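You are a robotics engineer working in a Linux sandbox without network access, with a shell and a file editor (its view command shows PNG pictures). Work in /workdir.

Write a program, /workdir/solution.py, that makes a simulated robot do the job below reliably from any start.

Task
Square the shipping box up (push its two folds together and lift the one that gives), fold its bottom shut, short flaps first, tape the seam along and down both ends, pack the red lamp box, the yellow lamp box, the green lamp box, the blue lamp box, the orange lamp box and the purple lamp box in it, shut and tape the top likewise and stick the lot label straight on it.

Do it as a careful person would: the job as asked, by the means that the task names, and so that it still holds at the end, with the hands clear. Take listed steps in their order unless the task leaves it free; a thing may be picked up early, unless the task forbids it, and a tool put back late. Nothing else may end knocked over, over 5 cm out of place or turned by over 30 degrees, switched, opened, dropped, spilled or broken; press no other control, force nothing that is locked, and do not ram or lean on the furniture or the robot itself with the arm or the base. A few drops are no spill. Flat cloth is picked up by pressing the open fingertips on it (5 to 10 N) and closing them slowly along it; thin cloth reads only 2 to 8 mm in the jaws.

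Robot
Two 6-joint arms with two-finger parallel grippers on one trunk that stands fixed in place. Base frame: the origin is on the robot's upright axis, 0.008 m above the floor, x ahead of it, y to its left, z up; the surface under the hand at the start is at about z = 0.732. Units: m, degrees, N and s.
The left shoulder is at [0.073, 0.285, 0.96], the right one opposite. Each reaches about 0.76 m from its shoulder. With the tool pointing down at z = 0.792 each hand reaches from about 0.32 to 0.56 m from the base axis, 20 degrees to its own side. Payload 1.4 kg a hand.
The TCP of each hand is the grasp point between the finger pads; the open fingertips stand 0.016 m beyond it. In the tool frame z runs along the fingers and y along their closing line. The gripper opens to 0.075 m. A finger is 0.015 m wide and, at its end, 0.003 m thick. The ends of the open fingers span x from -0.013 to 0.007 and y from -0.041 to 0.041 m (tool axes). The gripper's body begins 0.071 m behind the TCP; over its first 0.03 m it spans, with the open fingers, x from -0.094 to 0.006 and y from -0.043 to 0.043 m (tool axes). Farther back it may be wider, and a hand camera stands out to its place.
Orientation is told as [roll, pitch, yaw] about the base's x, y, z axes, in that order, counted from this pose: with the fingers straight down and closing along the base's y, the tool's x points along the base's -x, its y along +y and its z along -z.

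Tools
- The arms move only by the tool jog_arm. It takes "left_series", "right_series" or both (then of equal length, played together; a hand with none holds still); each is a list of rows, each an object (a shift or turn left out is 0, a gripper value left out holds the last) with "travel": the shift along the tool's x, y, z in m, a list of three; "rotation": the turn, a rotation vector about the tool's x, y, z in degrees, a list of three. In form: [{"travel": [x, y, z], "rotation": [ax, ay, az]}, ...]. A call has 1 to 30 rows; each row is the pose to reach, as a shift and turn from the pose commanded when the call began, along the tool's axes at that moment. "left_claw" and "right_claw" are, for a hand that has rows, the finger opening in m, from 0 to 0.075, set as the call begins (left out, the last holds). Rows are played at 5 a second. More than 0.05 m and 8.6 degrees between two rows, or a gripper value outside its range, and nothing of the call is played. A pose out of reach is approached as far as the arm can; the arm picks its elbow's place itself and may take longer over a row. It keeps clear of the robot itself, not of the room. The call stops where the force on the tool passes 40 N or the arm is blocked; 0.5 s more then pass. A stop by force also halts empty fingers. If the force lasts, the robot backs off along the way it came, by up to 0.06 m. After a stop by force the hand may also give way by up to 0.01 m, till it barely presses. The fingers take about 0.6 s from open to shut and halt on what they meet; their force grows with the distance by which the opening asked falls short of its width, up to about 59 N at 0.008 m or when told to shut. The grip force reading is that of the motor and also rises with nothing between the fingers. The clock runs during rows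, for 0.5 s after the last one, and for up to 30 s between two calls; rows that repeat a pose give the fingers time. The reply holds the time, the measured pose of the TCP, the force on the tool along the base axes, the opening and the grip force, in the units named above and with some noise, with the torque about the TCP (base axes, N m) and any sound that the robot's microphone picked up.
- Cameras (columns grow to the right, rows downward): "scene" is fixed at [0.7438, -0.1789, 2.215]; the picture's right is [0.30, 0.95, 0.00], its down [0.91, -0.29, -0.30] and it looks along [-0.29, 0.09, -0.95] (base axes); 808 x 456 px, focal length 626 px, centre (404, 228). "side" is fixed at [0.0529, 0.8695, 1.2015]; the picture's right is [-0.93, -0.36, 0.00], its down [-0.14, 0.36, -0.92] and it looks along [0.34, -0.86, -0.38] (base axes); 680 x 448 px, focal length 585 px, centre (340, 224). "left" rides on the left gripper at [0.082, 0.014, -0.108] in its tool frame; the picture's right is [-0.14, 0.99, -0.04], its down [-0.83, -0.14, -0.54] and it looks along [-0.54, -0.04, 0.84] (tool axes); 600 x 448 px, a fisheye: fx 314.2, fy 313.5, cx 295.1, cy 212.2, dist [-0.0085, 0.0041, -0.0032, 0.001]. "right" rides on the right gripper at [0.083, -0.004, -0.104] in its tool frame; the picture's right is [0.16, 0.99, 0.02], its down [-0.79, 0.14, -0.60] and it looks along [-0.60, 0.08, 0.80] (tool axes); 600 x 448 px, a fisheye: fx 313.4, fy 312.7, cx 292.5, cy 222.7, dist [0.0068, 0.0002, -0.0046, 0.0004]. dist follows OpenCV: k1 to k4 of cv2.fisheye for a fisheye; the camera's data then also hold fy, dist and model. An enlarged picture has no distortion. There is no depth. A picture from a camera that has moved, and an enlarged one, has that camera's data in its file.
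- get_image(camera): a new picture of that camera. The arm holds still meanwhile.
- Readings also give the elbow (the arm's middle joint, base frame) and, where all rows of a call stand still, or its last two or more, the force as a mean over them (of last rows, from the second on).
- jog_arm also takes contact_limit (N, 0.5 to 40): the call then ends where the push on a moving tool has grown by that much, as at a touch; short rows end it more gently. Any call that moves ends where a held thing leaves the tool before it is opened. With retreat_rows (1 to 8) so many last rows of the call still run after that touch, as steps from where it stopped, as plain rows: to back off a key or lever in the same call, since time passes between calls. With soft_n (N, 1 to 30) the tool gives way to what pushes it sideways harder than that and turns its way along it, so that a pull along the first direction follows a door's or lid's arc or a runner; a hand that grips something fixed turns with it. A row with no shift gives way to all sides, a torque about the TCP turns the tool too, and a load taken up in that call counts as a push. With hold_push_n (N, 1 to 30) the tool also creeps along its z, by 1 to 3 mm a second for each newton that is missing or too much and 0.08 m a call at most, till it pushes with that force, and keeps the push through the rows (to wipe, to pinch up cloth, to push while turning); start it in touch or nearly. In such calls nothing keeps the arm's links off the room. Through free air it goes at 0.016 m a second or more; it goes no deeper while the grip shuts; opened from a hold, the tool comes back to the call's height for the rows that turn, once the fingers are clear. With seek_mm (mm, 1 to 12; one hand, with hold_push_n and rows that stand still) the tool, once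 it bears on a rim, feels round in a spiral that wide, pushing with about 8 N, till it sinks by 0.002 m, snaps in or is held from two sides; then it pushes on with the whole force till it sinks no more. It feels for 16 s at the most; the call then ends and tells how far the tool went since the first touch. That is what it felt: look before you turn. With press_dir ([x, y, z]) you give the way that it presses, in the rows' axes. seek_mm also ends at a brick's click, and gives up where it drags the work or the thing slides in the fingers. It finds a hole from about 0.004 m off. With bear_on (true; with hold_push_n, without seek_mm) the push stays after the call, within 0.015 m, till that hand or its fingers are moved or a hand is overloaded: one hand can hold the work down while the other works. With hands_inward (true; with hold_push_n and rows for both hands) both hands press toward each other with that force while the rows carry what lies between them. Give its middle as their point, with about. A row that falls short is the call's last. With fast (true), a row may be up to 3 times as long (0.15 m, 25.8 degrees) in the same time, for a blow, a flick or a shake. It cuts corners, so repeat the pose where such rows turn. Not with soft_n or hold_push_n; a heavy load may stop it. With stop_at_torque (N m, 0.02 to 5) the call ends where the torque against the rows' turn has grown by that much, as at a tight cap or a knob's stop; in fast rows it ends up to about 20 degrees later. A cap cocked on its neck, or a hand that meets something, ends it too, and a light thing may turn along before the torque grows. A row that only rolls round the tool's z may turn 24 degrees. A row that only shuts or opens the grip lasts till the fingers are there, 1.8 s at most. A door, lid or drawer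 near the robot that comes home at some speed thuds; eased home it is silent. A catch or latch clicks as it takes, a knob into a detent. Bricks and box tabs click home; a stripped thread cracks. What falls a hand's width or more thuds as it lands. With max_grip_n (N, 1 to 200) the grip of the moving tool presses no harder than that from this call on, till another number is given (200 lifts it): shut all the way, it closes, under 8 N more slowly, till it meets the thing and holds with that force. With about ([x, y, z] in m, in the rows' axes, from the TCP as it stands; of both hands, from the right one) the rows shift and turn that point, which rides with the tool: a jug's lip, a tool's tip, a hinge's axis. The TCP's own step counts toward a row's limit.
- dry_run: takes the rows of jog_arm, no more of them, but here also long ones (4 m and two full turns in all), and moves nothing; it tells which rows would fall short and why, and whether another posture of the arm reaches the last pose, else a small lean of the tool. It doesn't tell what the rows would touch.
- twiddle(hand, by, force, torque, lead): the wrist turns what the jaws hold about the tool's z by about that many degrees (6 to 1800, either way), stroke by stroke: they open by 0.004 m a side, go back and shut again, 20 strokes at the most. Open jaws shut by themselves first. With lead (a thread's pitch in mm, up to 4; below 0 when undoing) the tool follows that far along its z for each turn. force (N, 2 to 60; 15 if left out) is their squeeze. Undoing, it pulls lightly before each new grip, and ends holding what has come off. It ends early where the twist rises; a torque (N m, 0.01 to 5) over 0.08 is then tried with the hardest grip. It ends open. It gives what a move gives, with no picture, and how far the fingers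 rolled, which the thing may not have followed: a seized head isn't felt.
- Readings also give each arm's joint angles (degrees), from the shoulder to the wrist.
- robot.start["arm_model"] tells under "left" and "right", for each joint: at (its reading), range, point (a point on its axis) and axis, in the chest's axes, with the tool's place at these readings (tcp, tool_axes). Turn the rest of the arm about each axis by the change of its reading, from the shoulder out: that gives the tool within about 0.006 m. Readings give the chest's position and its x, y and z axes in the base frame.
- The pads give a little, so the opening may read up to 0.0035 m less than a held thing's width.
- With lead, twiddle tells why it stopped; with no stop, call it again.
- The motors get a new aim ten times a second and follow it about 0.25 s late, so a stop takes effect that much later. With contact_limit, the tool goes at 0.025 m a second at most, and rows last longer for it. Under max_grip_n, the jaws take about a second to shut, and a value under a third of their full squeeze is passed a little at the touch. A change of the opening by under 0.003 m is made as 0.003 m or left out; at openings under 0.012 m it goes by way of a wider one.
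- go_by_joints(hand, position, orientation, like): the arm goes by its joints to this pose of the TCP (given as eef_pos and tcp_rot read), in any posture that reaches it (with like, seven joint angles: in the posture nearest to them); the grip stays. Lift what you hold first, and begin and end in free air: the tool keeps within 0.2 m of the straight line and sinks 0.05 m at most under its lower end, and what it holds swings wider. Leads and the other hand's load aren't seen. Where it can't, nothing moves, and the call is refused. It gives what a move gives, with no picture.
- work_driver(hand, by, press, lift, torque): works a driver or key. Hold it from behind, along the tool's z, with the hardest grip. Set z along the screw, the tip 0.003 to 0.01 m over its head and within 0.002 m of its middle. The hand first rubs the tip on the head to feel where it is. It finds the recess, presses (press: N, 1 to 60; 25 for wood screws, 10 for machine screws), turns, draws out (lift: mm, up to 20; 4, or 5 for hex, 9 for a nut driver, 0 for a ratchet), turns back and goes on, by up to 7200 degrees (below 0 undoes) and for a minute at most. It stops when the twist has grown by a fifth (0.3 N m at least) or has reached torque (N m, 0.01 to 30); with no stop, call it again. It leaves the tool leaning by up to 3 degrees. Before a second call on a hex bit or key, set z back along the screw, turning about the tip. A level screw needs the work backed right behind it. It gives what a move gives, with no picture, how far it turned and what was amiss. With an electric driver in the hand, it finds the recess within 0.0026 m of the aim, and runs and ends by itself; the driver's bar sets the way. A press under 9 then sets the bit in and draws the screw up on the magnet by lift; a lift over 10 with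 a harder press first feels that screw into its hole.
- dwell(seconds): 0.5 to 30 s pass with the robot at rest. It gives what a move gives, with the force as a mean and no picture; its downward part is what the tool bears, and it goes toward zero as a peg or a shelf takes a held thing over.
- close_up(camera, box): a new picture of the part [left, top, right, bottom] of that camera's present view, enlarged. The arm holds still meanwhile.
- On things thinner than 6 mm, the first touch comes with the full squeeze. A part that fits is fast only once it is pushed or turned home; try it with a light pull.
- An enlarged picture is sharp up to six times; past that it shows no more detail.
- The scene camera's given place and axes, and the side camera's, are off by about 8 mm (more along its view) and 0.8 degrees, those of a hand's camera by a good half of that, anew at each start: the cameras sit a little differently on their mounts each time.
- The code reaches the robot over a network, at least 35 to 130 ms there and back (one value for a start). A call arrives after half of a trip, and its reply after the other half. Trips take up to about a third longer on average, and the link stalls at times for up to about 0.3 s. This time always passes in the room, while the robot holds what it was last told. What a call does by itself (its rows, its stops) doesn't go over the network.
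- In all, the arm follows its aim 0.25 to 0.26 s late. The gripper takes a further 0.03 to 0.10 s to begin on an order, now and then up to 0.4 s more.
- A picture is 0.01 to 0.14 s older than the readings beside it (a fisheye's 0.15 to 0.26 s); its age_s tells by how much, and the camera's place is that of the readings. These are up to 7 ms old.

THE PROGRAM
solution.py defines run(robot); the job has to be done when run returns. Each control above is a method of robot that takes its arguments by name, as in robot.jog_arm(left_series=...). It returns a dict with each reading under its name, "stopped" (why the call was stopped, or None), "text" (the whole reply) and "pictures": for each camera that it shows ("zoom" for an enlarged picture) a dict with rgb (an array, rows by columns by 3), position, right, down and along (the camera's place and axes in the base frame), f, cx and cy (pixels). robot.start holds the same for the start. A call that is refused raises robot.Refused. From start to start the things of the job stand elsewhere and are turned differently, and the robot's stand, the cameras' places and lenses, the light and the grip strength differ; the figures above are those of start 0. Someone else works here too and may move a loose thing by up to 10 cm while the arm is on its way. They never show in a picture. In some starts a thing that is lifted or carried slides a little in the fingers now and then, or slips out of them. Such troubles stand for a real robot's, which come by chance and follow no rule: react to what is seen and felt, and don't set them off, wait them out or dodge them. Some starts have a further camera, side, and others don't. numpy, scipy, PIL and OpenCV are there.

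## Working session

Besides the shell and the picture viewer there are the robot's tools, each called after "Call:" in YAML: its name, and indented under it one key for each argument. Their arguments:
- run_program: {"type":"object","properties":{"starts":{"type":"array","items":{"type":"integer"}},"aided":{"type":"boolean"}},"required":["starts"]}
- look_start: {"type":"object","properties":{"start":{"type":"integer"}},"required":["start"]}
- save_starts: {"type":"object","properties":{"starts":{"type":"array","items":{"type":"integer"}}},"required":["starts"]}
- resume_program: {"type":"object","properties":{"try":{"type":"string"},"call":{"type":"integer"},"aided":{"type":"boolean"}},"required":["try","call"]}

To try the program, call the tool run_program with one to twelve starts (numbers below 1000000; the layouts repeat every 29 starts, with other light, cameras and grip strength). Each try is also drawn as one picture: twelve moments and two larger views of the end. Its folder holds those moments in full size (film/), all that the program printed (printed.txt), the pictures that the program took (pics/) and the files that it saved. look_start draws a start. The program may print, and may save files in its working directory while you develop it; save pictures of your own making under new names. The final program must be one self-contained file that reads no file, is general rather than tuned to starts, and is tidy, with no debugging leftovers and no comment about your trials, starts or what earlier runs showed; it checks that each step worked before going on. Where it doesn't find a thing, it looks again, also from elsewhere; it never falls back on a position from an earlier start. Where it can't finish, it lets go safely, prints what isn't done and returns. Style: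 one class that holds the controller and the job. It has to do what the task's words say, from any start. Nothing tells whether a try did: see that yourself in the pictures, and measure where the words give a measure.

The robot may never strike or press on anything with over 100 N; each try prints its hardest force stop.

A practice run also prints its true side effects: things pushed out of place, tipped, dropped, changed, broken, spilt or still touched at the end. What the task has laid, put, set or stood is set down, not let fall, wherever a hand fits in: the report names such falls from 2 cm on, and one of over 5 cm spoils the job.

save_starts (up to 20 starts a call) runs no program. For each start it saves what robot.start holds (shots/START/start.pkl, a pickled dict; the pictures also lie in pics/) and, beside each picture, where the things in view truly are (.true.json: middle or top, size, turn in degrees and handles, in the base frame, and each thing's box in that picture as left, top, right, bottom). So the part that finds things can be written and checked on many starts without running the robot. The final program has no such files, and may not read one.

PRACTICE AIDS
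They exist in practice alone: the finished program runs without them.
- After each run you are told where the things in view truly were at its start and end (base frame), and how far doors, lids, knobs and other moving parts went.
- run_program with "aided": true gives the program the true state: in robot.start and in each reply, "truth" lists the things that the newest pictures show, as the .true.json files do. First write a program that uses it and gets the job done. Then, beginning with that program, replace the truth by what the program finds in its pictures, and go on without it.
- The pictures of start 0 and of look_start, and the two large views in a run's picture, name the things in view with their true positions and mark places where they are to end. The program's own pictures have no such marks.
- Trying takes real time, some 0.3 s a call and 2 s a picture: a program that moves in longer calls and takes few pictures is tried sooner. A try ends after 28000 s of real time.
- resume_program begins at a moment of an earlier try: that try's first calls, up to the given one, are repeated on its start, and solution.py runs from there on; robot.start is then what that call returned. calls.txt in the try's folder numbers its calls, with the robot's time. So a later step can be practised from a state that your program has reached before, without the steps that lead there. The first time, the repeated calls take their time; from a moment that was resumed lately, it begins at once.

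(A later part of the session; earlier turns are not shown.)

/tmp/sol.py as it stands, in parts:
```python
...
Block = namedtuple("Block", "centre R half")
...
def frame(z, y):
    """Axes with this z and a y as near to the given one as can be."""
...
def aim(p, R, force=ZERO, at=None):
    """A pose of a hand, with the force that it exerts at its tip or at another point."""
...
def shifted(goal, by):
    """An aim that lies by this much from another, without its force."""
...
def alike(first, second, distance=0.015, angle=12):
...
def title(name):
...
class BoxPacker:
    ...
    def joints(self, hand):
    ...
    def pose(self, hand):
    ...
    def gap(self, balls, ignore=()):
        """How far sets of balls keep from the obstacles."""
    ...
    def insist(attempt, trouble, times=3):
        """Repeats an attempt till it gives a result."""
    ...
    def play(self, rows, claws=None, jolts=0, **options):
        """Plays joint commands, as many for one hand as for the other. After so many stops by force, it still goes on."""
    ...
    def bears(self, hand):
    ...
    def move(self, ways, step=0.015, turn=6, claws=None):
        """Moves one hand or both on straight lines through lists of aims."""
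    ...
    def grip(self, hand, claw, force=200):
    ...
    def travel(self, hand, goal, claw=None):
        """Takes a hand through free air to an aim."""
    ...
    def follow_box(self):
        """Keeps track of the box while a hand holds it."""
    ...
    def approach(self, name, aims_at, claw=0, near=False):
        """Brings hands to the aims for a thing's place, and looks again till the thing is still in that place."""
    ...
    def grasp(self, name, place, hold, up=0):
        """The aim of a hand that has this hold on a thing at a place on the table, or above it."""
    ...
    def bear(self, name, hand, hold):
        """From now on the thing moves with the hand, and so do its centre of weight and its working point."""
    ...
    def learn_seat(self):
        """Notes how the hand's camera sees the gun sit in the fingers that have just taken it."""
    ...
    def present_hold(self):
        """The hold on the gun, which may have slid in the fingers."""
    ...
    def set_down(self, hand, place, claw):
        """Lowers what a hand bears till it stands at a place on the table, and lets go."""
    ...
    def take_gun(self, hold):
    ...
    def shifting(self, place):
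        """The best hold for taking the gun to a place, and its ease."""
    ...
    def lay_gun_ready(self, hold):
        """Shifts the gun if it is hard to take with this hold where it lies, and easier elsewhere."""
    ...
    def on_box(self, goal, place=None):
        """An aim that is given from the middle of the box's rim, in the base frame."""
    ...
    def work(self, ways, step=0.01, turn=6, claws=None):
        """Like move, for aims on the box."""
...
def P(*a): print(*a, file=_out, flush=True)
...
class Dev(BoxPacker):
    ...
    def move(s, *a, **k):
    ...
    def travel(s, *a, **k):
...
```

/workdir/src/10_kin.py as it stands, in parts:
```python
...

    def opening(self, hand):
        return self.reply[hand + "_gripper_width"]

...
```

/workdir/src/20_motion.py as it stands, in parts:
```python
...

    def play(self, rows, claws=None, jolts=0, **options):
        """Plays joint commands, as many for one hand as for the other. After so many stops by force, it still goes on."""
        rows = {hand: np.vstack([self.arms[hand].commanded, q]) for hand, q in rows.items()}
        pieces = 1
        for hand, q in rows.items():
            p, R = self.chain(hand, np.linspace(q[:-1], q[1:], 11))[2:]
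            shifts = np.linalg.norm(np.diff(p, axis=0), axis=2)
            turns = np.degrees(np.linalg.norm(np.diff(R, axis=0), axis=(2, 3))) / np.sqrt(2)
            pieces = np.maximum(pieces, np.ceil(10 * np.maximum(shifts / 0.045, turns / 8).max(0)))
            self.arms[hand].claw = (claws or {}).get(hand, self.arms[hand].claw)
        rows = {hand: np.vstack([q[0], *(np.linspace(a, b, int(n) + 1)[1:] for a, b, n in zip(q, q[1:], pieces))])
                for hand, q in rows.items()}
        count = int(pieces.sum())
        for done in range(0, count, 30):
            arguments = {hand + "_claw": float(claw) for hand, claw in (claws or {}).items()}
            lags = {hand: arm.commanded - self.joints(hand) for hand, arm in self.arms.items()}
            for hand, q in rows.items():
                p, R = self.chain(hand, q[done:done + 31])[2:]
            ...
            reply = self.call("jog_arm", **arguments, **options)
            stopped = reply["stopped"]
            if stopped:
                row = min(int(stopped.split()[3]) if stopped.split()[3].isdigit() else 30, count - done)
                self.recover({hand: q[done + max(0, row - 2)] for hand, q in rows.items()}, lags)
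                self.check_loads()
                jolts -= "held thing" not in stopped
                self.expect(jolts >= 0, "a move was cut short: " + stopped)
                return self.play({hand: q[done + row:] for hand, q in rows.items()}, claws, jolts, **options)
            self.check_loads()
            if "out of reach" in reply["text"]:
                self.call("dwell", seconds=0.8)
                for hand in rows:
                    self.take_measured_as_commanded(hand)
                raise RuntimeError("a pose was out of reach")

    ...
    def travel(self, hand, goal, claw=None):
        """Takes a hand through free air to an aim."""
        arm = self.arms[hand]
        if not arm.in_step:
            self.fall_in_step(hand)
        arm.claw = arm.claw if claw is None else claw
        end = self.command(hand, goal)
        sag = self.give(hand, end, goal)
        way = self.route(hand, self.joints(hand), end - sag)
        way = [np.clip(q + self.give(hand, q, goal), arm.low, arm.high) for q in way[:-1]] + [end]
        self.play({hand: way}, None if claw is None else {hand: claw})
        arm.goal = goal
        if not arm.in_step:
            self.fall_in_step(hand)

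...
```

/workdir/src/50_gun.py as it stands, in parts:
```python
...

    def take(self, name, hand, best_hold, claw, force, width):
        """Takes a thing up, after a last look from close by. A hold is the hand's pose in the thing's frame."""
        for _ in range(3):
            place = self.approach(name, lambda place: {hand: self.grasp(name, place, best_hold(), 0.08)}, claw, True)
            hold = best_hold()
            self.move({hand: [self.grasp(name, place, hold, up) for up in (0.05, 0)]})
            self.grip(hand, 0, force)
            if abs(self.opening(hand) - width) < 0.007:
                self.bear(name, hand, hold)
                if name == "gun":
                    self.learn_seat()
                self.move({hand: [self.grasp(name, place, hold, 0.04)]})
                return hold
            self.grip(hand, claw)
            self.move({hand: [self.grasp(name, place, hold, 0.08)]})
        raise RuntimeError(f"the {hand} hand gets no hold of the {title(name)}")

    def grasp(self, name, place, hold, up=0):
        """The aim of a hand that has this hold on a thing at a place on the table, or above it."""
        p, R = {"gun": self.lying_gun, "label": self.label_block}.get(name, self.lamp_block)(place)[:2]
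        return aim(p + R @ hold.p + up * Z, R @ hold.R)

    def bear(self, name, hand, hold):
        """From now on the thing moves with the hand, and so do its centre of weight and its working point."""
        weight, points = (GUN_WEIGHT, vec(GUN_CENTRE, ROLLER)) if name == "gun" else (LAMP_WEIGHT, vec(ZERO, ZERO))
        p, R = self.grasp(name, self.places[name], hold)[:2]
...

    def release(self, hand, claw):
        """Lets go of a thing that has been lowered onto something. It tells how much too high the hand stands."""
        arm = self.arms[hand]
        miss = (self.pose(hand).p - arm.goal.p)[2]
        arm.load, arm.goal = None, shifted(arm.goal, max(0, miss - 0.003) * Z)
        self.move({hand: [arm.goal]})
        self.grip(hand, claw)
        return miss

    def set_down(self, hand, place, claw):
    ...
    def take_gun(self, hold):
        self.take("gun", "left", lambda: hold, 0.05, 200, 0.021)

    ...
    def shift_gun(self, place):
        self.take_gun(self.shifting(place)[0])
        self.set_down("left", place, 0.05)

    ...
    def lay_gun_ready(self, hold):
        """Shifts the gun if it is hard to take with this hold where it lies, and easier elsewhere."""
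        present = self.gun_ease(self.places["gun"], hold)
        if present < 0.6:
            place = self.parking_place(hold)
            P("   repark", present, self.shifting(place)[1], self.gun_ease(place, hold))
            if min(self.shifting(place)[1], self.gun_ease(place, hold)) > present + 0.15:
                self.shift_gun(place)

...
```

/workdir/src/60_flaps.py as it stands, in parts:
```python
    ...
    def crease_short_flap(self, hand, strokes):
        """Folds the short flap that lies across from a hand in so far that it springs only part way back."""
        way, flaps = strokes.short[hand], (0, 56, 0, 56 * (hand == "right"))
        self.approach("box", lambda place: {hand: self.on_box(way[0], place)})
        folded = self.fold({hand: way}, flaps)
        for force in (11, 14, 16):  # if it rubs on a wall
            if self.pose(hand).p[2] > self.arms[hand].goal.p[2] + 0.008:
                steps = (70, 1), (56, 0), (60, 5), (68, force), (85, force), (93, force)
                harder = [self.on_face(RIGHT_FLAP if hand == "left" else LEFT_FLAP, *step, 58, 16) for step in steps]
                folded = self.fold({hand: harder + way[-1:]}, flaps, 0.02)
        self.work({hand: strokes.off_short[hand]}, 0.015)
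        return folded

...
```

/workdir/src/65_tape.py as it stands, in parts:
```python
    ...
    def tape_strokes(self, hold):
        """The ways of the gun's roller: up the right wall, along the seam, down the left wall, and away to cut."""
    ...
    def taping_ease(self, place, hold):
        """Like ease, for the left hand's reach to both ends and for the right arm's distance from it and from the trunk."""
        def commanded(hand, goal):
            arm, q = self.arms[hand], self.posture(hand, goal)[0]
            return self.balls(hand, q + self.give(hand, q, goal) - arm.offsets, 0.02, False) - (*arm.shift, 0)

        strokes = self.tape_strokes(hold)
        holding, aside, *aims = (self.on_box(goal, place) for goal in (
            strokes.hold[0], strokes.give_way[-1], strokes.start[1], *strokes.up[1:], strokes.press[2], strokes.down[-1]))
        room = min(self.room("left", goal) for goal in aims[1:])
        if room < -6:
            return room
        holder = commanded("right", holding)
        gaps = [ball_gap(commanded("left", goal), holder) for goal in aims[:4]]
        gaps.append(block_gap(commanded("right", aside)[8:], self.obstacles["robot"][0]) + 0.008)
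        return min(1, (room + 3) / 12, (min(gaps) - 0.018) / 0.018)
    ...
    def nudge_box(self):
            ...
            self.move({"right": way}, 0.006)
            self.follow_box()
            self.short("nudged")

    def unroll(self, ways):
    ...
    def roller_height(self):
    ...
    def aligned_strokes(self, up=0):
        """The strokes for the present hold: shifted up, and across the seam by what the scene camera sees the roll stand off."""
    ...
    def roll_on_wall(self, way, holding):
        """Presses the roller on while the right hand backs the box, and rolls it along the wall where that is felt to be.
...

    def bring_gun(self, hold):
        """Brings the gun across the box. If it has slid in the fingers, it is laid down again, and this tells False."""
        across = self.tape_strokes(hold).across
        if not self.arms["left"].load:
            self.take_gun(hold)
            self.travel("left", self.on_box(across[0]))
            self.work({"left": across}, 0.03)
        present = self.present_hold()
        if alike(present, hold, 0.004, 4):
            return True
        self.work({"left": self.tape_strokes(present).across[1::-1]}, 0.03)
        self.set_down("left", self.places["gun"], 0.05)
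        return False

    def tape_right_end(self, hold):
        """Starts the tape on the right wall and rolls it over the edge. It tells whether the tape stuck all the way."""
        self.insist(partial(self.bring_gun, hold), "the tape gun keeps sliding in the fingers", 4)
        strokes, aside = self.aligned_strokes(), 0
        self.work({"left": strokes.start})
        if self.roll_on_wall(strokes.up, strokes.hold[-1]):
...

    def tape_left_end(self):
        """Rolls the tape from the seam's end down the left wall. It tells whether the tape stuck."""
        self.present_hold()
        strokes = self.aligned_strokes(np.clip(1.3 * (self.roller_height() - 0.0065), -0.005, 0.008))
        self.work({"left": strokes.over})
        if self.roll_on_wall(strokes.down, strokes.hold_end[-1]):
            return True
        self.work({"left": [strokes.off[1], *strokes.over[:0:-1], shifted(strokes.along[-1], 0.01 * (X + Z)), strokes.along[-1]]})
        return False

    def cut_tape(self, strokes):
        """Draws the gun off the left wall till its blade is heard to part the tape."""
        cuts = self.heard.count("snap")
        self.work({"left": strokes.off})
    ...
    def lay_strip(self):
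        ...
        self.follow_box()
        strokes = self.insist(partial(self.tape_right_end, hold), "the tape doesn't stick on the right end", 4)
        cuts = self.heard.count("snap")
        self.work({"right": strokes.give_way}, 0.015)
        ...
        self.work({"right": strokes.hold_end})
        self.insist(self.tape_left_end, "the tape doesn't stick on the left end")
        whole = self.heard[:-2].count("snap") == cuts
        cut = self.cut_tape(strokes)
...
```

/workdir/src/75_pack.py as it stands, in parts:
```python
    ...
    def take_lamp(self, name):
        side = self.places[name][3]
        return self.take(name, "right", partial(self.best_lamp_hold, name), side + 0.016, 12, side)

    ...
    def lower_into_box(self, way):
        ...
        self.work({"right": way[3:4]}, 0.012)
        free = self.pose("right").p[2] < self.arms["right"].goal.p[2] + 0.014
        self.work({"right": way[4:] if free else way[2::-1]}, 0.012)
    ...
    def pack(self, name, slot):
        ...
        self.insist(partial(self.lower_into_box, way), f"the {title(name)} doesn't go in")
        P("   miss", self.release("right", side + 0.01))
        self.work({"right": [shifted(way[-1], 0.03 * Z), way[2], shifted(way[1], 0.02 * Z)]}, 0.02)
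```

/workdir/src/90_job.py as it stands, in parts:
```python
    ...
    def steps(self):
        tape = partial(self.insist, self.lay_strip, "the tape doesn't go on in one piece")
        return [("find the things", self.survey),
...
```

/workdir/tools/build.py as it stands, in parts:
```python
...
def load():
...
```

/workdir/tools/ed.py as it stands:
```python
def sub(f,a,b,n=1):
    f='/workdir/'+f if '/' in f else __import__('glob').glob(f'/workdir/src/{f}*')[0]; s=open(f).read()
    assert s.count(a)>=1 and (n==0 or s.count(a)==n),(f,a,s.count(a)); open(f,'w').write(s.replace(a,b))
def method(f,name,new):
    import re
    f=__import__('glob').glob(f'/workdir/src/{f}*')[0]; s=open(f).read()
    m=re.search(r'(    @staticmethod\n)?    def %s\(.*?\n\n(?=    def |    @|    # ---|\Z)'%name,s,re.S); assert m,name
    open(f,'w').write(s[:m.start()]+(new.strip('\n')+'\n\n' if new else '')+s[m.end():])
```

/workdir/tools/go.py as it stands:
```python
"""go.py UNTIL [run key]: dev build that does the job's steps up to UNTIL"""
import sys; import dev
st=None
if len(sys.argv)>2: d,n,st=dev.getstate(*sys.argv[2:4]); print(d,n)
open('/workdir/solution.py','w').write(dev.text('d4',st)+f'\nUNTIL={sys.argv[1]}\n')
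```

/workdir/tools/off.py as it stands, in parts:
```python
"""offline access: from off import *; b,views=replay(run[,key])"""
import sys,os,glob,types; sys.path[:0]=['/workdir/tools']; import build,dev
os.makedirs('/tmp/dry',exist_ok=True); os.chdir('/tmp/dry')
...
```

```bash
cd /workdir; cat > /tmp/e.py <<'E'
import sys; sys.path.insert(0,'/workdir/tools')
from ed import *
method('50','take','''
    def take(self, name, hand, best_hold, claw, force, width):
        """Tries to take a thing up, after a last look from close by. It tells the hold: the hand's pose in the thing's frame."""
        place = self.approach(name, lambda place: {hand: self.grasp(name, place, best_hold(), 0.08)}, claw, True)
        hold = best_hold()
        self.move({hand: [self.grasp(name, place, hold, up) for up in (0.05, 0)]})
        short = self.above_aim(hand)
        if short < 0.012:
            self.obstacles.pop("bump", None)
            self.grip(hand, 0, force)
            if abs(self.opening(hand) - width) < 0.007:
                hold = shifted(hold, max(0, short - 0.004) * hold.R @ self.pose(hand).R[2])
                self.bear(name, hand, hold)
                if name == "gun":
                    self.learn_seat()
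                self.move({hand: [self.grasp(name, place, hold, 0.04)]})
                return hold
            self.grip(hand, claw)
        else:
            balls = self.balls(hand, self.joints(hand))[2:]
            *centre, radius = balls[np.argmin(self.gap(balls[:, None], (name, "table")))]
            self.obstacles["bump"] = [Block(centre - radius * Z, np.eye(3), np.full(3, 0.006))]
        self.move({hand: [self.grasp(name, place, hold, 0.08)]})
        return None
''')
sub('10','''    def opening(self, hand):''','''    def above_aim(self, hand):
        return self.pose(hand).p[2] - self.arms[hand].goal.p[2]

    def opening(self, hand):''')
method('50','release','''
    def release(self, hand, claw):
        """Ceases to press on a thing that has been lowered onto something, and lets go of it."""
        arm = self.arms[hand]
        P("   miss", self.above_aim(hand))
        arm.load, arm.goal = None, shifted(arm.goal, max(0, self.above_aim(hand) - 0.003) * Z)
        self.move({hand: [arm.goal]})
        self.grip(hand, claw)
''')
sub('75','P("   miss", self.release("right", side + 0.01))','self.release("right", side + 0.01)')
sub('75','self.pose("right").p[2] < self.arms["right"].goal.p[2] + 0.014','self.above_aim("right") < 0.014')
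sub('60','self.pose(hand).p[2] > self.arms[hand].goal.p[2] + 0.008','self.above_aim(hand) > 0.008')
sub('75','''        return self.take(name, "right", partial(self.best_lamp_hold, name), side + 0.016, 12, side)''',
'''        return self.insist(partial(self.take, name, "right", partial(self.best_lamp_hold, name), side + 0.016, 12, side),
                           f"the hand gets no hold of the {title(name)}")''')
sub('50','''        self.take("gun", "left", lambda: hold, 0.05, 200, 0.021)''','''        return self.take("gun", "left", lambda: hold, 0.05, 200, 0.021)''')
sub('50','''        self.take_gun(self.shifting(place)[0])''','''        self.insist(lambda: self.take_gun(self.shifting(place)[0]), "the hand gets no hold of the tape gun")''')
sub('50','if present < 0.6:','if present < 0.8:')
sub('50','> present + 0.15:','> present + 0.1:')
method('65','bring_gun','''
    def bring_gun(self, hold):
        """Brings the gun across the box. If it has slid in the fingers, it is laid down again, and this tells False."""
        if not self.arms["left"].load:
            self.lay_gun_ready(hold)
            if not self.take_gun(hold):
                return False
            across = self.tape_strokes(self.arms["left"].load.hold).across
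            self.travel("left", self.on_box(across[0]))
            self.work({"left": across}, 0.03)
        seated = alike(self.present_hold(), self.arms["left"].load.first_hold, 0.004, 4)
        if not seated:
            self.take_gun_back()
        return seated

    def take_gun_back(self):
        self.work({"left": self.tape_strokes(self.arms["left"].load.hold).across[1::-1]}, 0.03)
        self.set_down("left", self.places["gun"], 0.05)
''')
method('65','tape_left_end','''
    def tape_left_end(self):
        """Rolls the tape from the seam's end down the left wall. It tells whether the tape stuck."""
        for spare in (2, 1, 0):
            self.present_hold()
            strokes = self.aligned_strokes(np.clip(1.3 * (self.roller_height() - 0.0065), -0.005, 0.008))
            self.work({"left": strokes.over})
            stuck = self.roll_on_wall(strokes.down, strokes.hold_end[-1])
            if stuck or not spare:
                return stuck
            P("   AGAIN: left end")
            self.work({"left": [strokes.off[1], *strokes.over[:0:-1], shifted(strokes.along[-1], 0.01 * (X + Z)), strokes.along[-1]]})
''')
sub('65','''        strokes = self.insist(partial(self.tape_right_end, hold), "the tape doesn't stick on the right end", 4)
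''','''        strokes = self.tape_right_end(hold) or self.tape_right_end(hold)
        if not strokes:
            self.take_gun_back()
            return False
''')
sub('65','''        self.insist(self.tape_left_end, "the tape doesn't stick on the left end")
''','''        stuck &= self.tape_left_end()
''')
sub('65','''        self.follow_box()
        return None''','''        self.follow_box()
        P("   AGAIN: right end")
        return None''')
sub('65','"the tape gun keeps sliding in the fingers", 4','"the tape gun doesn\'t stay seated in the fingers", 5')
sub('90','''"the tape doesn't go on in one piece")''','''"the tape doesn't go on in one piece", 4)''')
sub('20','''            pieces = np.maximum(pieces, np.ceil(10 * np.maximum(shifts / 0.045, turns / 8).max(0)))
''','''            step, turn = (0.018, 5) if self.bears(hand) else (0.045, 8)
            pieces = np.maximum(pieces, np.ceil(10 * np.maximum(shifts / step, turns / turn).max(0)))
''')
E
./py /tmp/e.py; grep -n 'self.work(\|self.move(' src/65_tape.py src/75_pack.py | cut -c1-170
```

```text
src/65_tape.py:87:            self.move({"right": way}, 0.006)
src/65_tape.py:94:        self.work(ways, 0.006)
src/65_tape.py:128:            self.work({"left": [Aim(*goal[:2], share * goal.force, share * goal.moment) for share in shares],
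src/65_tape.py:153:            self.work({"left": across}, 0.03)
src/65_tape.py:160:        self.work({"left": self.tape_strokes(self.arms["left"].load.hold).across[1::-1]}, 0.03)
src/65_tape.py:167:        self.work({"left": strokes.start})
src/65_tape.py:170:            self.work({"left": strokes.onto}, 0.006)
src/65_tape.py:177:            self.work({"left": strokes.press[1::-1]})
src/65_tape.py:178:        self.work({"left": [shifted(strokes.across[1], 0.04 * Z), strokes.across[2]]}, 0.015)
src/65_tape.py:188:            self.work({"left": strokes.over})
src/65_tape.py:193:            self.work({"left": [strokes.off[1], *strokes.over[:0:-1], shifted(strokes.along[-1], 0.01 * (X + Z)), strokes.along[-1]]})
src/65_tape.py:198:        self.work({"left": strokes.off})
src/65_tape.py:201:                self.work({"left": [goal]})
src/65_tape.py:218:        self.work({"right": strokes.hold})
src/65_tape.py:225:        self.work({"right": strokes.give_way}, 0.015)
src/65_tape.py:229:        self.work({"right": strokes.hold_end})
src/65_tape.py:233:        self.work({"right": strokes.hold_end[::-1]}, claws={"right": 0.045})
src/75_pack.py:99:        self.work({"right": way[:3]}, 0.02)
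src/75_pack.py:100:        self.work({"right": way[3:4]}, 0.012)
src/75_pack.py:102:        self.work({"right": way[4:] if free else way[2::-1]}, 0.012)
src/75_pack.py:119:        self.work({"right": [shifted(way[-1], 0.03 * Z), way[2], shifted(way[1], 0.02 * Z)]}, 0.02)
```

```bash
cd /workdir; cat > /tmp/e.py <<'E'
import sys; sys.path.insert(0,'/workdir/tools')
from ed import *
sub('20','''            step, turn = (0.018, 5) if self.bears(hand) else (0.045, 8)
            pieces = np.maximum(pieces, np.ceil(10 * np.maximum(shifts / step, turns / turn).max(0)))
''','''            pieces = np.maximum(pieces, np.ceil(10 / pace * np.maximum(shifts / 0.045, turns / 8).max(0)))
''')
sub('20','def play(self, rows, claws=None, jolts=0, **options):','def play(self, rows, claws=None, jolts=0, pace=1, **options):')
sub('20','claws, jolts, **options)','claws, jolts, pace, **options)')
sub('20','None if claw is None else {hand: claw})','None if claw is None else {hand: claw}, pace=0.4 if self.bears(hand) else 1)')
sub('20','"""Takes a hand through free air to an aim."""','"""Takes a hand through free air to an aim, slowly if it bears something."""')
sub('65','''        self.lay_gun_ready(hold)
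        strokes = self.tape_strokes(hold)
''','''        strokes = self.tape_strokes(hold)
''')
E
./py /tmp/e.py; cat src/55_square.py src/80_label.py
```

```text
    # ------------------------------------------------------------------ squaring the carton up

    def fold_aims(self, place, points, tilts=(28, 15), squeeze=0, down=0, across=0):
        """Aims with the shut fingertips on the two folds, which lie at these points (along u, up)."""
        u, a = mix(place[2], X, Y), mix(place[2], Y, -X)
        tips = [vec(*place[:2], self.table) + along * u + across * a + up * Z for along, up in points]
        push = squeeze * unit(tips[1] - tips[0])
        return {hand: self.leaned(hand, aim(tip, spin(-SIDE[hand] * tilt * a) @ frame(-Z, -u), force), u, range(8, 45, 7))
                for hand, tip, tilt, force in zip(HANDS, tips, tilts, (push - down * Z, -push))}

    def opening_aims(self, place, rise, tip):
        """The right wall has risen off the table by rise degrees, and the front wall by tip.

        While the folds are sharp, the tips aim under them, so that any slipping takes them deeper.
        """
        hinge = vec(LENGTH / 2 + 0.002, np.interp(rise, (42, 75), (-0.012, 0.002)))
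        points = [hinge + 0.222 * mix(tip, -X, Y)[:2], hinge + 0.15 * mix(rise, X, Y)[:2]]
        tilts = np.interp(tip, (0, 15, 55), (28, 34, 45)), np.interp(rise, (28, 56, 90), (15, 30, 46))
        return self.fold_aims(place, points, tilts, np.interp(rise, (32, 56, 75), (8, 4.5, 3)))

    def lift_aim(self, crease, yaw, pitch, skew, depth=0.047):
        """A pinch on a long flap that points down toward its crease by pitch degrees."""
        u, inward = mix(yaw, X, Y), mix(pitch, mix(yaw, Y, -X), -Z)
        return aim(crease - (FLAP - depth) * inward, frame(mix(skew, inward, u), np.cross(u, inward)))

    def upper_crease(self, place):
        corner = place[3] if len(place) > 3 else 90
        return (vec(*place[:2], self.table + 1.5 * BOARD) + WIDTH * mix(corner, mix(place[2], X, Y), Z)
                - HEIGHT / 2 * mix(place[2], Y, -X))

    def lift_ease(self, place, pitch, skew):
        aims = [self.lift_aim(self.upper_crease(place), place[2], pitch, skew, depth) for depth in (0.047, -0.02)]
        return self.ease("left", aims, ("carton", "arm"), 0.05) - (pitch + abs(skew)) / 200

    @staticmethod
    def sliding_way(start, end):
        """Places on the flat carton's way, which first leads off from the things at its right."""
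        return [start[:3], *np.linspace(start[:3] - 0.015 * mix(start[2], X, Y), end, 4)]

    def squaring_ease(self, place):
        """How well the carton can be brought to a place and opened there."""
        gaps = [self.gap(wire(self.lying_carton(*step)[6:]), ("carton", "table"))
                for step in self.sliding_way(self.places["carton"], place)]
        free = min(1, gaps[-1] / 0.025, self.on_map(self.inland, place) / 0.02 - 3) + 100 * min(0, min(gaps) - min(gaps[0], 0.015))
        if free < 0:
            return free - 9
        steps = [self.fold_aims(place, FOLDS + vec((-0.011, 0), (0.011, 0)), down=5)]
        steps += [self.opening_aims(place, *angles) for angles in ((30, 0), (56, 34), (90, 53), (90, 0))]
        lift = max(self.lift_ease(place, pitch, skew) for pitch, skew in ((8, 14), (20, 20)))
        return free + self.ease_of_both(steps, ["carton"]) + lift - 2 * np.linalg.norm((place - SQUARING) * (1, 1, 0.003))

    def reach_folds(self, plan):
        """Sets the fingertips down beside the flat carton, after a last look.

        plan gives their hold: their tilts and their place across. This returns that hold, or None where they can't get down.
        """
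        outside = FOLDS + vec((-0.011, 0.003), (0.011, 0.003))
        for _ in range(4):
            before, hold = self.places["carton"], plan()
            for hand, goal in self.fold_aims(before, outside + (0, 0.1), **hold).items():
                self.travel(hand, goal, 0)
            place = self.locate("carton", "left")
            above, beside = (self.fold_aims(place, outside + (0, up), **hold) for up in (0.1, 0))
            if (all(np.linalg.norm(self.pose(hand).p - above[hand].p) < 0.015 for hand in HANDS) and not self.things_moved()
                    and self.ease_of_both([beside], ["carton"]) > 0):
                self.move_both([above, beside], 0.012)
                return hold
        return None

    def slide_carton(self, end):
        """Takes the flat carton between the fingertips and slides it to a place."""
        def hold_of(numbers):
            return {"tilts": numbers[:2], "across": numbers[2]}

        def score(numbers):
            steps = [self.fold_aims(place, FOLDS + vec((-0.011, 0), (0.011, 0)), **hold_of(numbers))
                     for place in self.sliding_way(self.places["carton"], end)]
            footing = min(self.on_map(self.inland, aims["left"].p) for aims in steps)
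            return (self.ease_of_both(steps, ["carton"]) + min(1, footing / 0.02)
                    - np.abs(numbers - (15, 3, -0.02)) @ (0.005, 0.005, 1))

        hold = self.reach_folds(lambda: hold_of(self.choose(score, [(-10, 22), (-25, 10), (-0.115, 0.04)], 8, 6)))
        if hold is None:
            return
        way = self.sliding_way(self.places["carton"], end)
        beside = [self.fold_aims(way[0], FOLDS + vec((-out, 0), (out, 0.003)), down=2, **hold) for out in (0.011, -0.001)]
        self.move_both(beside, 0.005)
        self.move_both([self.fold_aims(place, FOLDS + vec((0, 0), (0, 0.003)), squeeze=4, down=1.5, **hold) for place in way])
        self.move_both([self.fold_aims(end, FOLDS + vec((-0.011, up), (0.011, up)), **hold) for up in (0.004, 0.1)])
        self.note("carton", vec(*end, *self.places["carton"][3:]))

    def folds_held(self, place):
        """Whether the carton is still between the fingertips: if one slips off, the left one runs on."""
        return (self.pose("left").p[:2] - place[:2]) @ mix(place[2], X, Y)[:2] < FOLDS[0, 0] + 0.008

    def touch_right_fold(self, place, height):
        """Sets the right fingertips against the fold's edge at a height that is measured up from the table."""
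        def aims(out, up, squeeze=0):
            return self.fold_aims(place, FOLDS + vec((0, 0), (out, up)), squeeze=squeeze, down=3)

        self.move_both([aims(0.01, 0.003), aims(0.01, -0.009)], 0.005)
        tip = self.pose("right")
        wanted = min(tip.p[2] - self.table, 0.003) + height - np.abs(tip.R[2]) @ (0.0065, 0.006, 0)
        up = wanted + 0.001
        for _ in range(4):
            self.move_both([aims(0.008, up), aims(-0.001, up), aims(0, up, 5)], 0.004)
            miss = self.table + wanted - self.pose("right").p[2]
            P("fold", round(miss, 4))
            if abs(miss) < 0.0013 or not self.folds_held(place):
                break
            up += 0.8 * miss
        return self.folds_held(place)

    def crack_open(self, place, gape):
        """Lifts the right fold a little and pushes the folds together. It tells whether the carton gave."""
        def apart():
            return np.linalg.norm(self.pose("left").p - self.pose("right").p)

        self.move_both([self.fold_aims(place, FOLDS + vec((-0.011, 0), (0.011, 0.003)), down=3)], 0.005)
        for _ in range(3):
            if gape > 15:
                self.move_both([self.opening_aims(place, gape, 0)], 0.005)
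            elif not self.touch_right_fold(place, next(self.fold_heights)):
                break
            if gape > 24:
                return True
            lying, flat = {hand: arm.goal for hand, arm in self.arms.items()}, apart()
            raised = [FOLDS[0], FOLDS[0] + flat * mix(12, X, Y)[:2]]
            self.move_both([{hand: goal._replace(force=1.6 * goal.force) for hand, goal in lying.items()}])
            for squeeze in range(8, 27, 3):
                self.move_both([self.fold_aims(place, raised, squeeze=squeeze, down=3 + squeeze / 8)] * 2, 0.008, 3)
                if apart() < flat - 0.002 - 0.0007 * squeeze:
                    P(squeeze, round(flat - apart(), 4))
                    return apart() > flat - 0.003 * squeeze
            self.move_both([self.fold_aims(place, raised, squeeze=5, down=3), lying], 0.008, 3)
        return False

    def squaring_place(self):
        """Where the carton can best be opened. Lamp boxes that leave no good place are first set aside."""
        for spare in (3, 2, 1, 0):
            best = self.choose(self.squaring_ease, [(0.39, 0.53), (-0.08, 0.28), (-115, -60)], 12, 14)
            P("   squaring place", best, self.squaring_ease(best))
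            if self.squaring_ease(best) > 2.62 or not spare:
                return best
            self.set_aside(min(HUES, key=lambda name: np.linalg.norm(self.places[name][:2] - SQUARING[:2])))

    def square_up(self):
        """Opens the carton so far past square that it springs back to square. It tells whether it did."""
        best, gape = self.squaring_place(), self.places["carton"][3:].sum()
        if gape < 30 and self.squaring_ease(best) > self.squaring_ease(self.places["carton"][:3]) + 0.06:
            self.slide_carton(best)
        if self.reach_folds(dict) is None or self.squaring_ease(self.places["carton"][:3]) < 1:
            return False
        place, gape = self.places["carton"][:3], self.places["carton"][3:].sum()
        gave = self.crack_open(place, gape)
        if gave:
            self.move_both([self.opening_aims(place, max(rise, gape), tip)
                            for rise, tip in ((30, 0), (32, 15), (42, 27), (56, 34), (75, 40), (90, 45), (90, 53))])
            self.call("dwell", seconds=8)
            self.move_both([self.opening_aims(place, 90, tip) for tip in (45, 30, 20, 10, 0)])
            self.note("carton", vec(*place, 90))
        u = mix(place[2], X, Y)
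        self.move_both([{hand: shifted(self.arms[hand].goal, by)
                         for hand, by in zip(HANDS, (0.03 * Z - 0.025 * u, 0.02 * Z + 0.04 * gave * u))}])
        for hand in HANDS:
            self.stand_back(hand)
        opened = self.locate("carton", "left", vec(*place, 90), 0.16)
        P(place, opened)
        self.short("squared")
        self.note("carton", opened[:3] if opened[3] < 9 else opened)
        return opened[3] > 82

    def stand_up(self):
        """Takes the lying carton by a bottom flap and stands it on its top flaps."""
        place, target = self.places["carton"], self.work_place()
        pitch, skew = self.choose(lambda angles: self.lift_ease(place, *angles), [(5, 25), (12, 22)])
        crease, yaw = self.upper_crease(place), place[2]
        pinch = self.lift_aim(crease, yaw, pitch, skew)
        self.travel("left", shifted(pinch, -0.075 * mix(yaw, Y, -X)), 0.05)
        self.move({"left": [pinch]})
        self.grip("left", 0)
        a = mix(target[2], Y, -X)
        edge = vec(*target[:2], self.table + 0.011) - 0.06 * a
        arc = [self.lift_aim(edge + 0.241 * mix(angle + 39.5, -a, Z), target[2], 66, skew) for angle in (63, 72, 82, 92)]
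        self.move({"left": [self.lift_aim(crease + 0.11 * Z, yaw, 50, skew), shifted(arc[0], 0.02 * Z)]}, 0.012)
        self.peek("carried")
        self.move({"left": arc[:1]}, 0.004)
        self.peek("set")
        self.grip("left", 0.035)
        self.move({"left": arc[1:]}, 0.008)
        self.move({"left": [shifted(arc[-1], 0.07 * Z - 0.01 * a)]})
        del self.obstacles["carton"]
        self.note("box", target)
        self.stand_back("left")
        P(target)
        self.locate("box", "left")

    # ------------------------------------------------------------------ labelling

    @staticmethod
    def label_holds():
        """Pinches on the end of the label that juts from the feeder, in its frame."""
        return [aim(-0.032 * Y, frame(mix(skew, mix(pitch, Y, -Z), -X), side * mix(pitch, Z, Y)))
                for pitch in (24, 30, 36) for skew in (0, 10, -10, 20, 30, 45) for side in (1, -1)]

    @staticmethod
    def held_label(pose, hold):
        """The label as it sticks out of the fingers and droops."""
        R = pose.R @ hold.R.T @ spin((-7 - np.degrees(np.arcsin(abs(hold.R[1, 1])))) * X)
        return Block(pose.p - R @ hold.p, R, LABEL / 2)

    def label_way(self, place, hold, steps):
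        """Aims of the pinch that lie back and up from where it holds the label at a place."""
        return [shifted(self.grasp("label", place, hold, up), back * mix(place[2], -Y, X)) for back, up in steps]

    def label_place(self):
        """Where the label belongs: on the middle of a long flap, along the seam."""
        return vec(*self.on_box(aim(FLAP / 2 * Y, DOWN)).p[:2], self.places["box"][2] - 90, self.rim + 0.002)

    def seen_label_hold(self, hold):
        """The hold on the label as the scene camera shows it, if it does."""
        def slid(slide):
            return aim(hold.p + (*slide[:2], 0), spin(slide[2] * hold.R[:, 1]) @ hold.R)

        pose = self.pose("left")
        view = self.look("scene", self.patch(self.held_label(pose, hold).centre, 0.08, 0.08, 0.08).reshape(-1, 3))
        slide, met = self.fit([view], [self.paper(view, pose.p)], lambda slide: [corners(self.held_label(pose, slid(slide)))],
                              ZERO, (0.005, 0.003, 6), (32, 16, 8, 4))
        P("   label", slide, round(met, 2))
        return slid(slide) if met > 0.45 else None

    def take_label(self):
        """Peels the label off its feeder, and tells the hold on it."""
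        def ease(hold):
            taking = self.ease("left", self.label_way(self.places["label"], hold, way_in + way_out), ["label"], 0.025, ("table", "feeder"))
            return min(taking, self.ease("left", self.label_way(self.label_place(), hold, [(0, 0.01), (0.05, 0.04)]), (), 0.012, ["box"]))

        way_in, way_out = [(0.035, 0.008), (0, -0.002)], [(-0.002, 0.015), (-0.008, 0.04), (0, 0.06), (0.02, 0.11)]
        for _ in range(3):
            self.locate("label", "left")
            hold = max(self.label_holds(), key=ease)
            place = self.approach("label", lambda place: {"left": self.label_way(place, hold, way_in)[0]}, 0.025)
            self.move({"left": self.label_way(place, hold, way_in)}, 0.008)
            self.grip("left", 0)
            self.move({"left": self.label_way(place, hold, way_out)}, 0.007)
            hold = self.seen_label_hold(hold)
            if hold:
                return hold
            self.grip("left", 0.025)
        raise RuntimeError("the left hand gets no hold of the label")

    def dab(self, along, across):
        """The way of the right fingertips down onto a spot of the label."""
        point = self.on_box(aim(vec(along, FLAP / 2 + across, 0.002), DOWN)).p
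        R = spin(heading(point - self.arms["right"].base) * Z) @ DOWN
        press = self.leaned("right", aim(point, R, -8 * Z), -R[:, 1], range(20, 55, 5))
        return [shifted(press, 0.015 * Z), shifted(press, ZERO), press]

    def stick_label(self):
        """Lays the label's free end on the box, holds that down while the pinch draws out, and presses it on all over."""
        self.locate("box", "right")
        hold = self.take_label()
        balls = wire([self.held_label(aim(ZERO, np.eye(3)), hold)])
        self.arms["left"].load = SimpleNamespace(name="label", weight=0, centre=ZERO, point=ZERO, balls=balls, hold=hold)
        self.approach("box", lambda _: {"left": self.label_way(self.label_place(), hold, [(-0.011, 0.07)])[0]})
        hold, place = self.seen_label_hold(hold) or hold, self.label_place()
        self.move({"left": self.label_way(place, hold, ((-0.011, 0.06), (-0.011, 0.04), (-0.004, 0.022), (0, 0.008)))}, 0.005)
        self.arms["left"].load = None
        dabs = [self.dab(along, across) for along in np.linspace(0.035, -0.038, 6) for across in (-0.014, 0.014)]
        self.travel("right", shifted(dabs[0][0], 0.02 * Z), 0)
        self.move({"right": self.dab(0.028, 0)})
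        self.grip("left", 0.012)
        self.move({"left": self.label_way(place, hold, ((0.02, 0.008), (0.06, 0.03)))}, 0.005)
        self.stand_back("left")
        self.move({"right": self.dab(0.028, 0)[::-1] + [goal for dab in dabs for goal in dab + dab[::-1]]}, 0.01)
        self.stand_back("right")
        seen = self.locate("label", "right", place, 0.04)
        P("   label at", seen - place)
        self.expect(abs(wrap(seen[2] - self.locate("box", "right")[2] - 90, 180)) < 5, "the label doesn't lie straight")
```

```bash
cd /workdir; cd tools; ../py go.py 19; cd ..; ./py -c "import ast;ast.parse(open('solution.py').read())"
```

```text
(no output)
```

Call:
run_program:
  starts: [187,192,193,194,195,196,197,198,199,200,201,202]
  aided: true

```text
start 187: the program ran to its end; ended at 674 s after 348 calls; force stops 0; side effects: sc gun is still touched; picture: runs/133_start187/film.png
truly, at the start (base frame, m): shipping box middle [0.492, 0.159, 0.733], turned -84.0 degrees; red lamp box middle [0.411, -0.474, 0.772], turned -100.0 degrees; shipping box inside top [0.443, 0.154, 0.81], turned -84.0 degrees; yellow lamp box middle [0.412, -0.155, 0.772], turned -158.0 degrees; green lamp box middle [0.445, -0.269, 0.772], turned -144.0 degrees; blue lamp box middle [0.621, -0.353, 0.772], turned -103.0 degrees; orange lamp box middle [0.554, -0.19, 0.772], turned 78.0 degrees; purple lamp box middle [0.459, -0.352, 0.772], turned -163.0 degrees; lot label middle [0.495, 0.534, 0.806], turned -66.0 degrees; shipping box back bottom flap middle [0.414, 0.0, 0.742], turned to 0.0 degrees (shut 90.0, open 0.0); shipping box front bottom flap middle [0.399, 0.149, 0.733], turned to 0.0 degrees (shut 90.0, open 0.0); shipping box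 left bottom flap middle [0.399, 0.185, 0.74], turned to 0.0 degrees (shut 90.0, open 0.0); shipping box right bottom flap middle [0.422, -0.034, 0.736], turned to -0.0 degrees (shut 90.0, open 0.0); shipping box back wall middle [0.508, 0.01, 0.742], turned to 178.0 degrees (shut 90.0, open 0.0); shipping box left wall middle [0.488, 0.194, 0.74], turned to 2.0 degrees (shut 90.0, open 0.0); shipping box back top flap middle [0.601, 0.02, 0.742], turned to 0.0 degrees (shut 90.0, open 0.0)
truly, at the end (base frame, m): shipping box middle [0.313, 0.038, 0.861], turned -67.0 degrees; red lamp box middle [0.411, -0.474, 0.772], turned -100.0 degrees; shipping box inside top [0.383, 0.068, 0.911], turned -67.0 degrees; yellow lamp box middle [0.412, -0.155, 0.772], turned -158.0 degrees; green lamp box middle [0.445, -0.269, 0.772], turned -144.0 degrees; blue lamp box middle [0.621, -0.353, 0.772], turned -103.0 degrees; orange lamp box middle [0.554, -0.19, 0.772], turned 78.0 degrees; purple lamp box middle [0.459, -0.352, 0.772], turned -163.0 degrees; lot label middle [0.495, 0.534, 0.806], turned -66.0 degrees; shipping box front bottom flap middle [0.347, 0.053, 0.917], turned to 89.6 degrees (shut 90.0, open 0.0); blue tape gun middle [0.434, -0.038, 1.079], turned -72.0 degrees; shipping box left bottom flap middle [0.353, 0.132, 0.914], turned to 90.0 degrees (shut 90.0, open 0.0); shipping box right bottom flap middle [0.415, -0.002, 0.914], turned to 90.0 degrees (shut 90.0, open 0.0); shipping box back bottom flap middle [0.421, 0.078, 0.918], turned to 90.3 degrees (shut 90.0, open 0.0); shipping box left wall middle [0.34, 0.168, 0.862], turned to 87.4 degrees (shut 90.0, open 0.0); shipping box front top flap middle [0.323, 0.042, 0.768], turned to 13.9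 degrees (shut 90.0, open 0.0)
truly, parts that move: shipping box back bottom flap turns from 90 (shut) to 0 (open) degrees: 0 at the start, -4.8 to 90.3 on the way, 90.3 at the end; shipping box front bottom flap turns from 90 (shut) to 0 (open) degrees: 0 at the start, -5.8 to 90.3 on the way, 89.6 at the end; shipping box left bottom flap turns from 90 (shut) to 0 (open) degrees: 0 at the start, 0 to 109.5 on the way, 90 at the end; shipping box right bottom flap turns from 90 (shut) to 0 (open) degrees: -0 at the start, -0 to 109 on the way, 90 at the end; shipping box back wall turns from 90 (shut) to 0 (open) degrees: 178 at the start, 45 to 178 on the way, 92.6 at the end; shipping box left wall turns from 90 (shut) to 0 (open) degrees: 2 at the start, 2 to 135 on the way, 87.4 at the end; shipping box back top flap turns from 90 (shut) to 0 (open) degrees: 0 at the start, 0 to 11.9 on the way, 1.3 at the end; shipping box left top flap turns from 90 (shut) to 0 (open) degrees: 0 at the start, 0 to 0.3 on the way, 0.3 at the end

start 192: the program ran to its end; ended at 1123 s after 540 calls; force stops 0; side effects: none; picture: runs/133_start192/film.png
truly, at the start (base frame, m): shipping box middle [0.55, 0.106, 0.75], turned -106.0 degrees; red lamp box middle [0.498, -0.291, 0.791], turned -108.0 degrees; shipping box inside top [0.502, 0.12, 0.827], turned -106.0 degrees; yellow lamp box middle [0.398, -0.292, 0.791], turned -76.0 degrees; green lamp box middle [0.352, -0.22, 0.791], turned -98.0 degrees; blue lamp box middle [0.435, -0.175, 0.791], turned -139.0 degrees; orange lamp box middle [0.328, -0.353, 0.791], turned 1.0 degrees; purple lamp box middle [0.334, -0.421, 0.791], turned -109.0 degrees; lot label middle [0.476,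 0.53, 0.823], turned -75.0 degrees; shipping box back bottom flap middle [0.418, -0.012, 0.759], turned to 0.0 degrees (shut 90.0, open 0.0); shipping box right bottom flap middle [0.412, -0.047, 0.753], turned to -0.0 degrees (shut 90.0, open 0.0); shipping box front bottom flap middle [0.459, 0.132, 0.75], turned to 0.0 degrees (shut 90.0, open 0.0); shipping box left bottom flap middle [0.473, 0.165, 0.757], turned to 0.0 degrees (shut 90.0, open 0.0); shipping box back wall middle [0.508, -0.038, 0.759], turned to 178.0 degrees (shut 90.0, open 0.0); shipping box left wall middle [0.559, 0.14, 0.757], turned to 2.0 degrees (shut 90.0, open 0.0); packing tape roll middle [0.534, -0.518, 0.771], turned -16.0 degrees
truly, at the end (base frame, m): shipping box middle [0.5, 0.106, 0.806], turned -63.0 degrees; red lamp box middle [0.443, 0.148, 0.798], turned -65.0 degrees; shipping box inside top [0.432, 0.071, 0.756], turned -63.0 degrees; yellow lamp box middle [0.501, 0.032, 0.798], turned 25.0 degrees; green lamp box middle [0.472, 0.092, 0.794], turned -64.0 degrees; blue lamp box middle [0.383, 0.12, 0.798], turned 115.0 degrees; orange lamp box middle [0.444, 0.0, 0.798], turned -155.0 degrees; purple lamp box middle [0.411, 0.065, 0.794], turned 26.0 degrees; lot label middle [0.468, 0.091, 0.863], turned -154.0 degrees; shipping box left top flap middle [0.399, 0.136, 0.858], turned to 89.9 degrees (shut 90.0, open 0.0); shipping box left wall middle [0.382, 0.17, 0.806], turned to 89.0 degrees (shut 90.0, open 0.0); packing tape roll middle [0.534, -0.518, 0.771], turned -16.0 degrees
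truly, parts that move: shipping box back bottom flap turns from 90 (shut) to 0 (open) degrees: 0 at the start, -2.2 to 90.3 on the way, 90 at the end; shipping box right bottom flap turns from 90 (shut) to 0 (open) degrees: -0 at the start, -0 to 106.3 on the way, 89.7 at the end; shipping box front bottom flap turns from 90 (shut) to 0 (open) degrees: 0 at the start, -4.5 to 90.3 on the way, 90 at the end; shipping box left bottom flap turns from 90 (shut) to 0 (open) degrees: 0 at the start, 0 to 108.6 on the way, 89.7 at the end; shipping box back wall turns from 90 (shut) to 0 (open) degrees: 178 at the start, 45 to 178 on the way, 91 at the end; shipping box left wall turns from 90 (shut) to 0 (open) degrees: 2 at the start, 2 to 135 on the way, 89 at the end; shipping box front top flap turns from 90 (shut) to 0 (open) degrees: 0 at the start, -0.1 to 90.3 on the way, 90.2 at the end; shipping box back top flap turns from 90 (shut) to 0 (open) degrees: 0 at the start, -5.2 to 90.3 on the way, 90.2 at the end

start 193: the program ran to its end; ended at 1252 s after 557 calls; force stops 0; side effects: none; picture: runs/133_start193/film.png
truly, at the start (base frame, m): red lamp box middle [0.445, -0.461, 0.786], turned 54.0 degrees; shipping box inside top [0.462, -0.004, 0.823], turned -84.0 degrees; yellow lamp box middle [0.437, -0.373, 0.786], turned 71.0 degrees; green lamp box middle [0.312, -0.394, 0.786], turned 83.0 degrees; blue lamp box middle [0.448, -0.301, 0.786], turned -23.0 degrees; orange lamp box middle [0.346, -0.309, 0.786], turned 55.0 degrees; purple lamp box middle [0.622, -0.302, 0.786], turned -88.0 degrees; lot label middle [0.392, 0.461, 0.819], turned -93.0 degrees; shipping box left bottom flap middle [0.418, 0.027, 0.753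], turned to 0.0 degrees (shut 90.0, open 0.0); shipping box front bottom flap middle [0.418, -0.008, 0.746], turned to 0.0 degrees (shut 90.0, open 0.0); shipping box right bottom flap middle [0.442, -0.192, 0.749], turned to -0.0 degrees (shut 90.0, open 0.0); shipping box back bottom flap middle [0.434, -0.157, 0.755], turned to 0.0 degrees (shut 90.0, open 0.0); shipping box left wall middle [0.508, 0.037, 0.753], turned to 2.0 degrees (shut 90.0, open 0.0); shipping box right wall middle [0.531, -0.182, 0.749], turned to 2.0 degrees (shut 90.0, open 0.0); shipping box back wall middle [0.528, -0.147, 0.755], turned to 178.0 degrees (shut 90.0, open 0.0); shipping box left top flap middle [0.597, 0.046, 0.753], turned to 0.0 degrees (shut 90.0, open 0.0)
truly, at the end (base frame, m): shipping box middle [0.51, 0.042, 0.802], turned -66.0 degrees; red lamp box middle [0.456, 0.088, 0.793], turned 20.0 degrees; shipping box inside top [0.44, 0.011, 0.752], turned -66.0 degrees; yellow lamp box middle [0.512, -0.033, 0.793], turned -69.0 degrees; green lamp box middle [0.484, 0.024, 0.79], turned -157.0 degrees; blue lamp box middle [0.394, 0.067, 0.793], turned -159.0 degrees; orange lamp box middle [0.45, -0.057, 0.793], turned -159.0 degrees; purple lamp box middle [0.42, 0.003, 0.79], turned -66.0 degrees; lot label middle [0.48, 0.025, 0.859], turned -157.0 degrees; label feeder middle [0.43, 0.459, 0.782], turned -93.0 degrees
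truly, parts that move: shipping box left bottom flap turns from 90 (shut) to 0 (open) degrees: 0 at the start, 0 to 112 on the way, 89.7 at the end; shipping box front bottom flap turns from 90 (shut) to 0 (open) degrees: 0 at the start, -5.8 to 90.3 on the way, 90 at the end; shipping box right bottom flap turns from 90 (shut) to 0 (open) degrees: -0 at the start, -0 to 107.9 on the way, 89.7 at the end; shipping box back bottom flap turns from 90 (shut) to 0 (open) degrees: 0 at the start, -6 to 90.3 on the way, 90 at the end; shipping box left wall turns from 90 (shut) to 0 (open) degrees: 2 at the start, 2 to 135 on the way, 88.8 at the end; shipping box right wall turns from 90 (shut) to 0 (open) degrees: 2 at the start, 2 to 135 on the way, 88.8 at the end; shipping box back wall turns from 90 (shut) to 0 (open) degrees: 178 at the start, 45 to 178 on the way, 91.2 at the end; shipping box left top flap turns from 90 (shut) to 0 (open) degrees: 0 at the start, 0 to 96.1 on the way, 89.9 at the end

start 194: the program ran to its end; ended at 1123 s after 546 calls; force stops 0; side effects: none; picture: runs/133_start194/film.png
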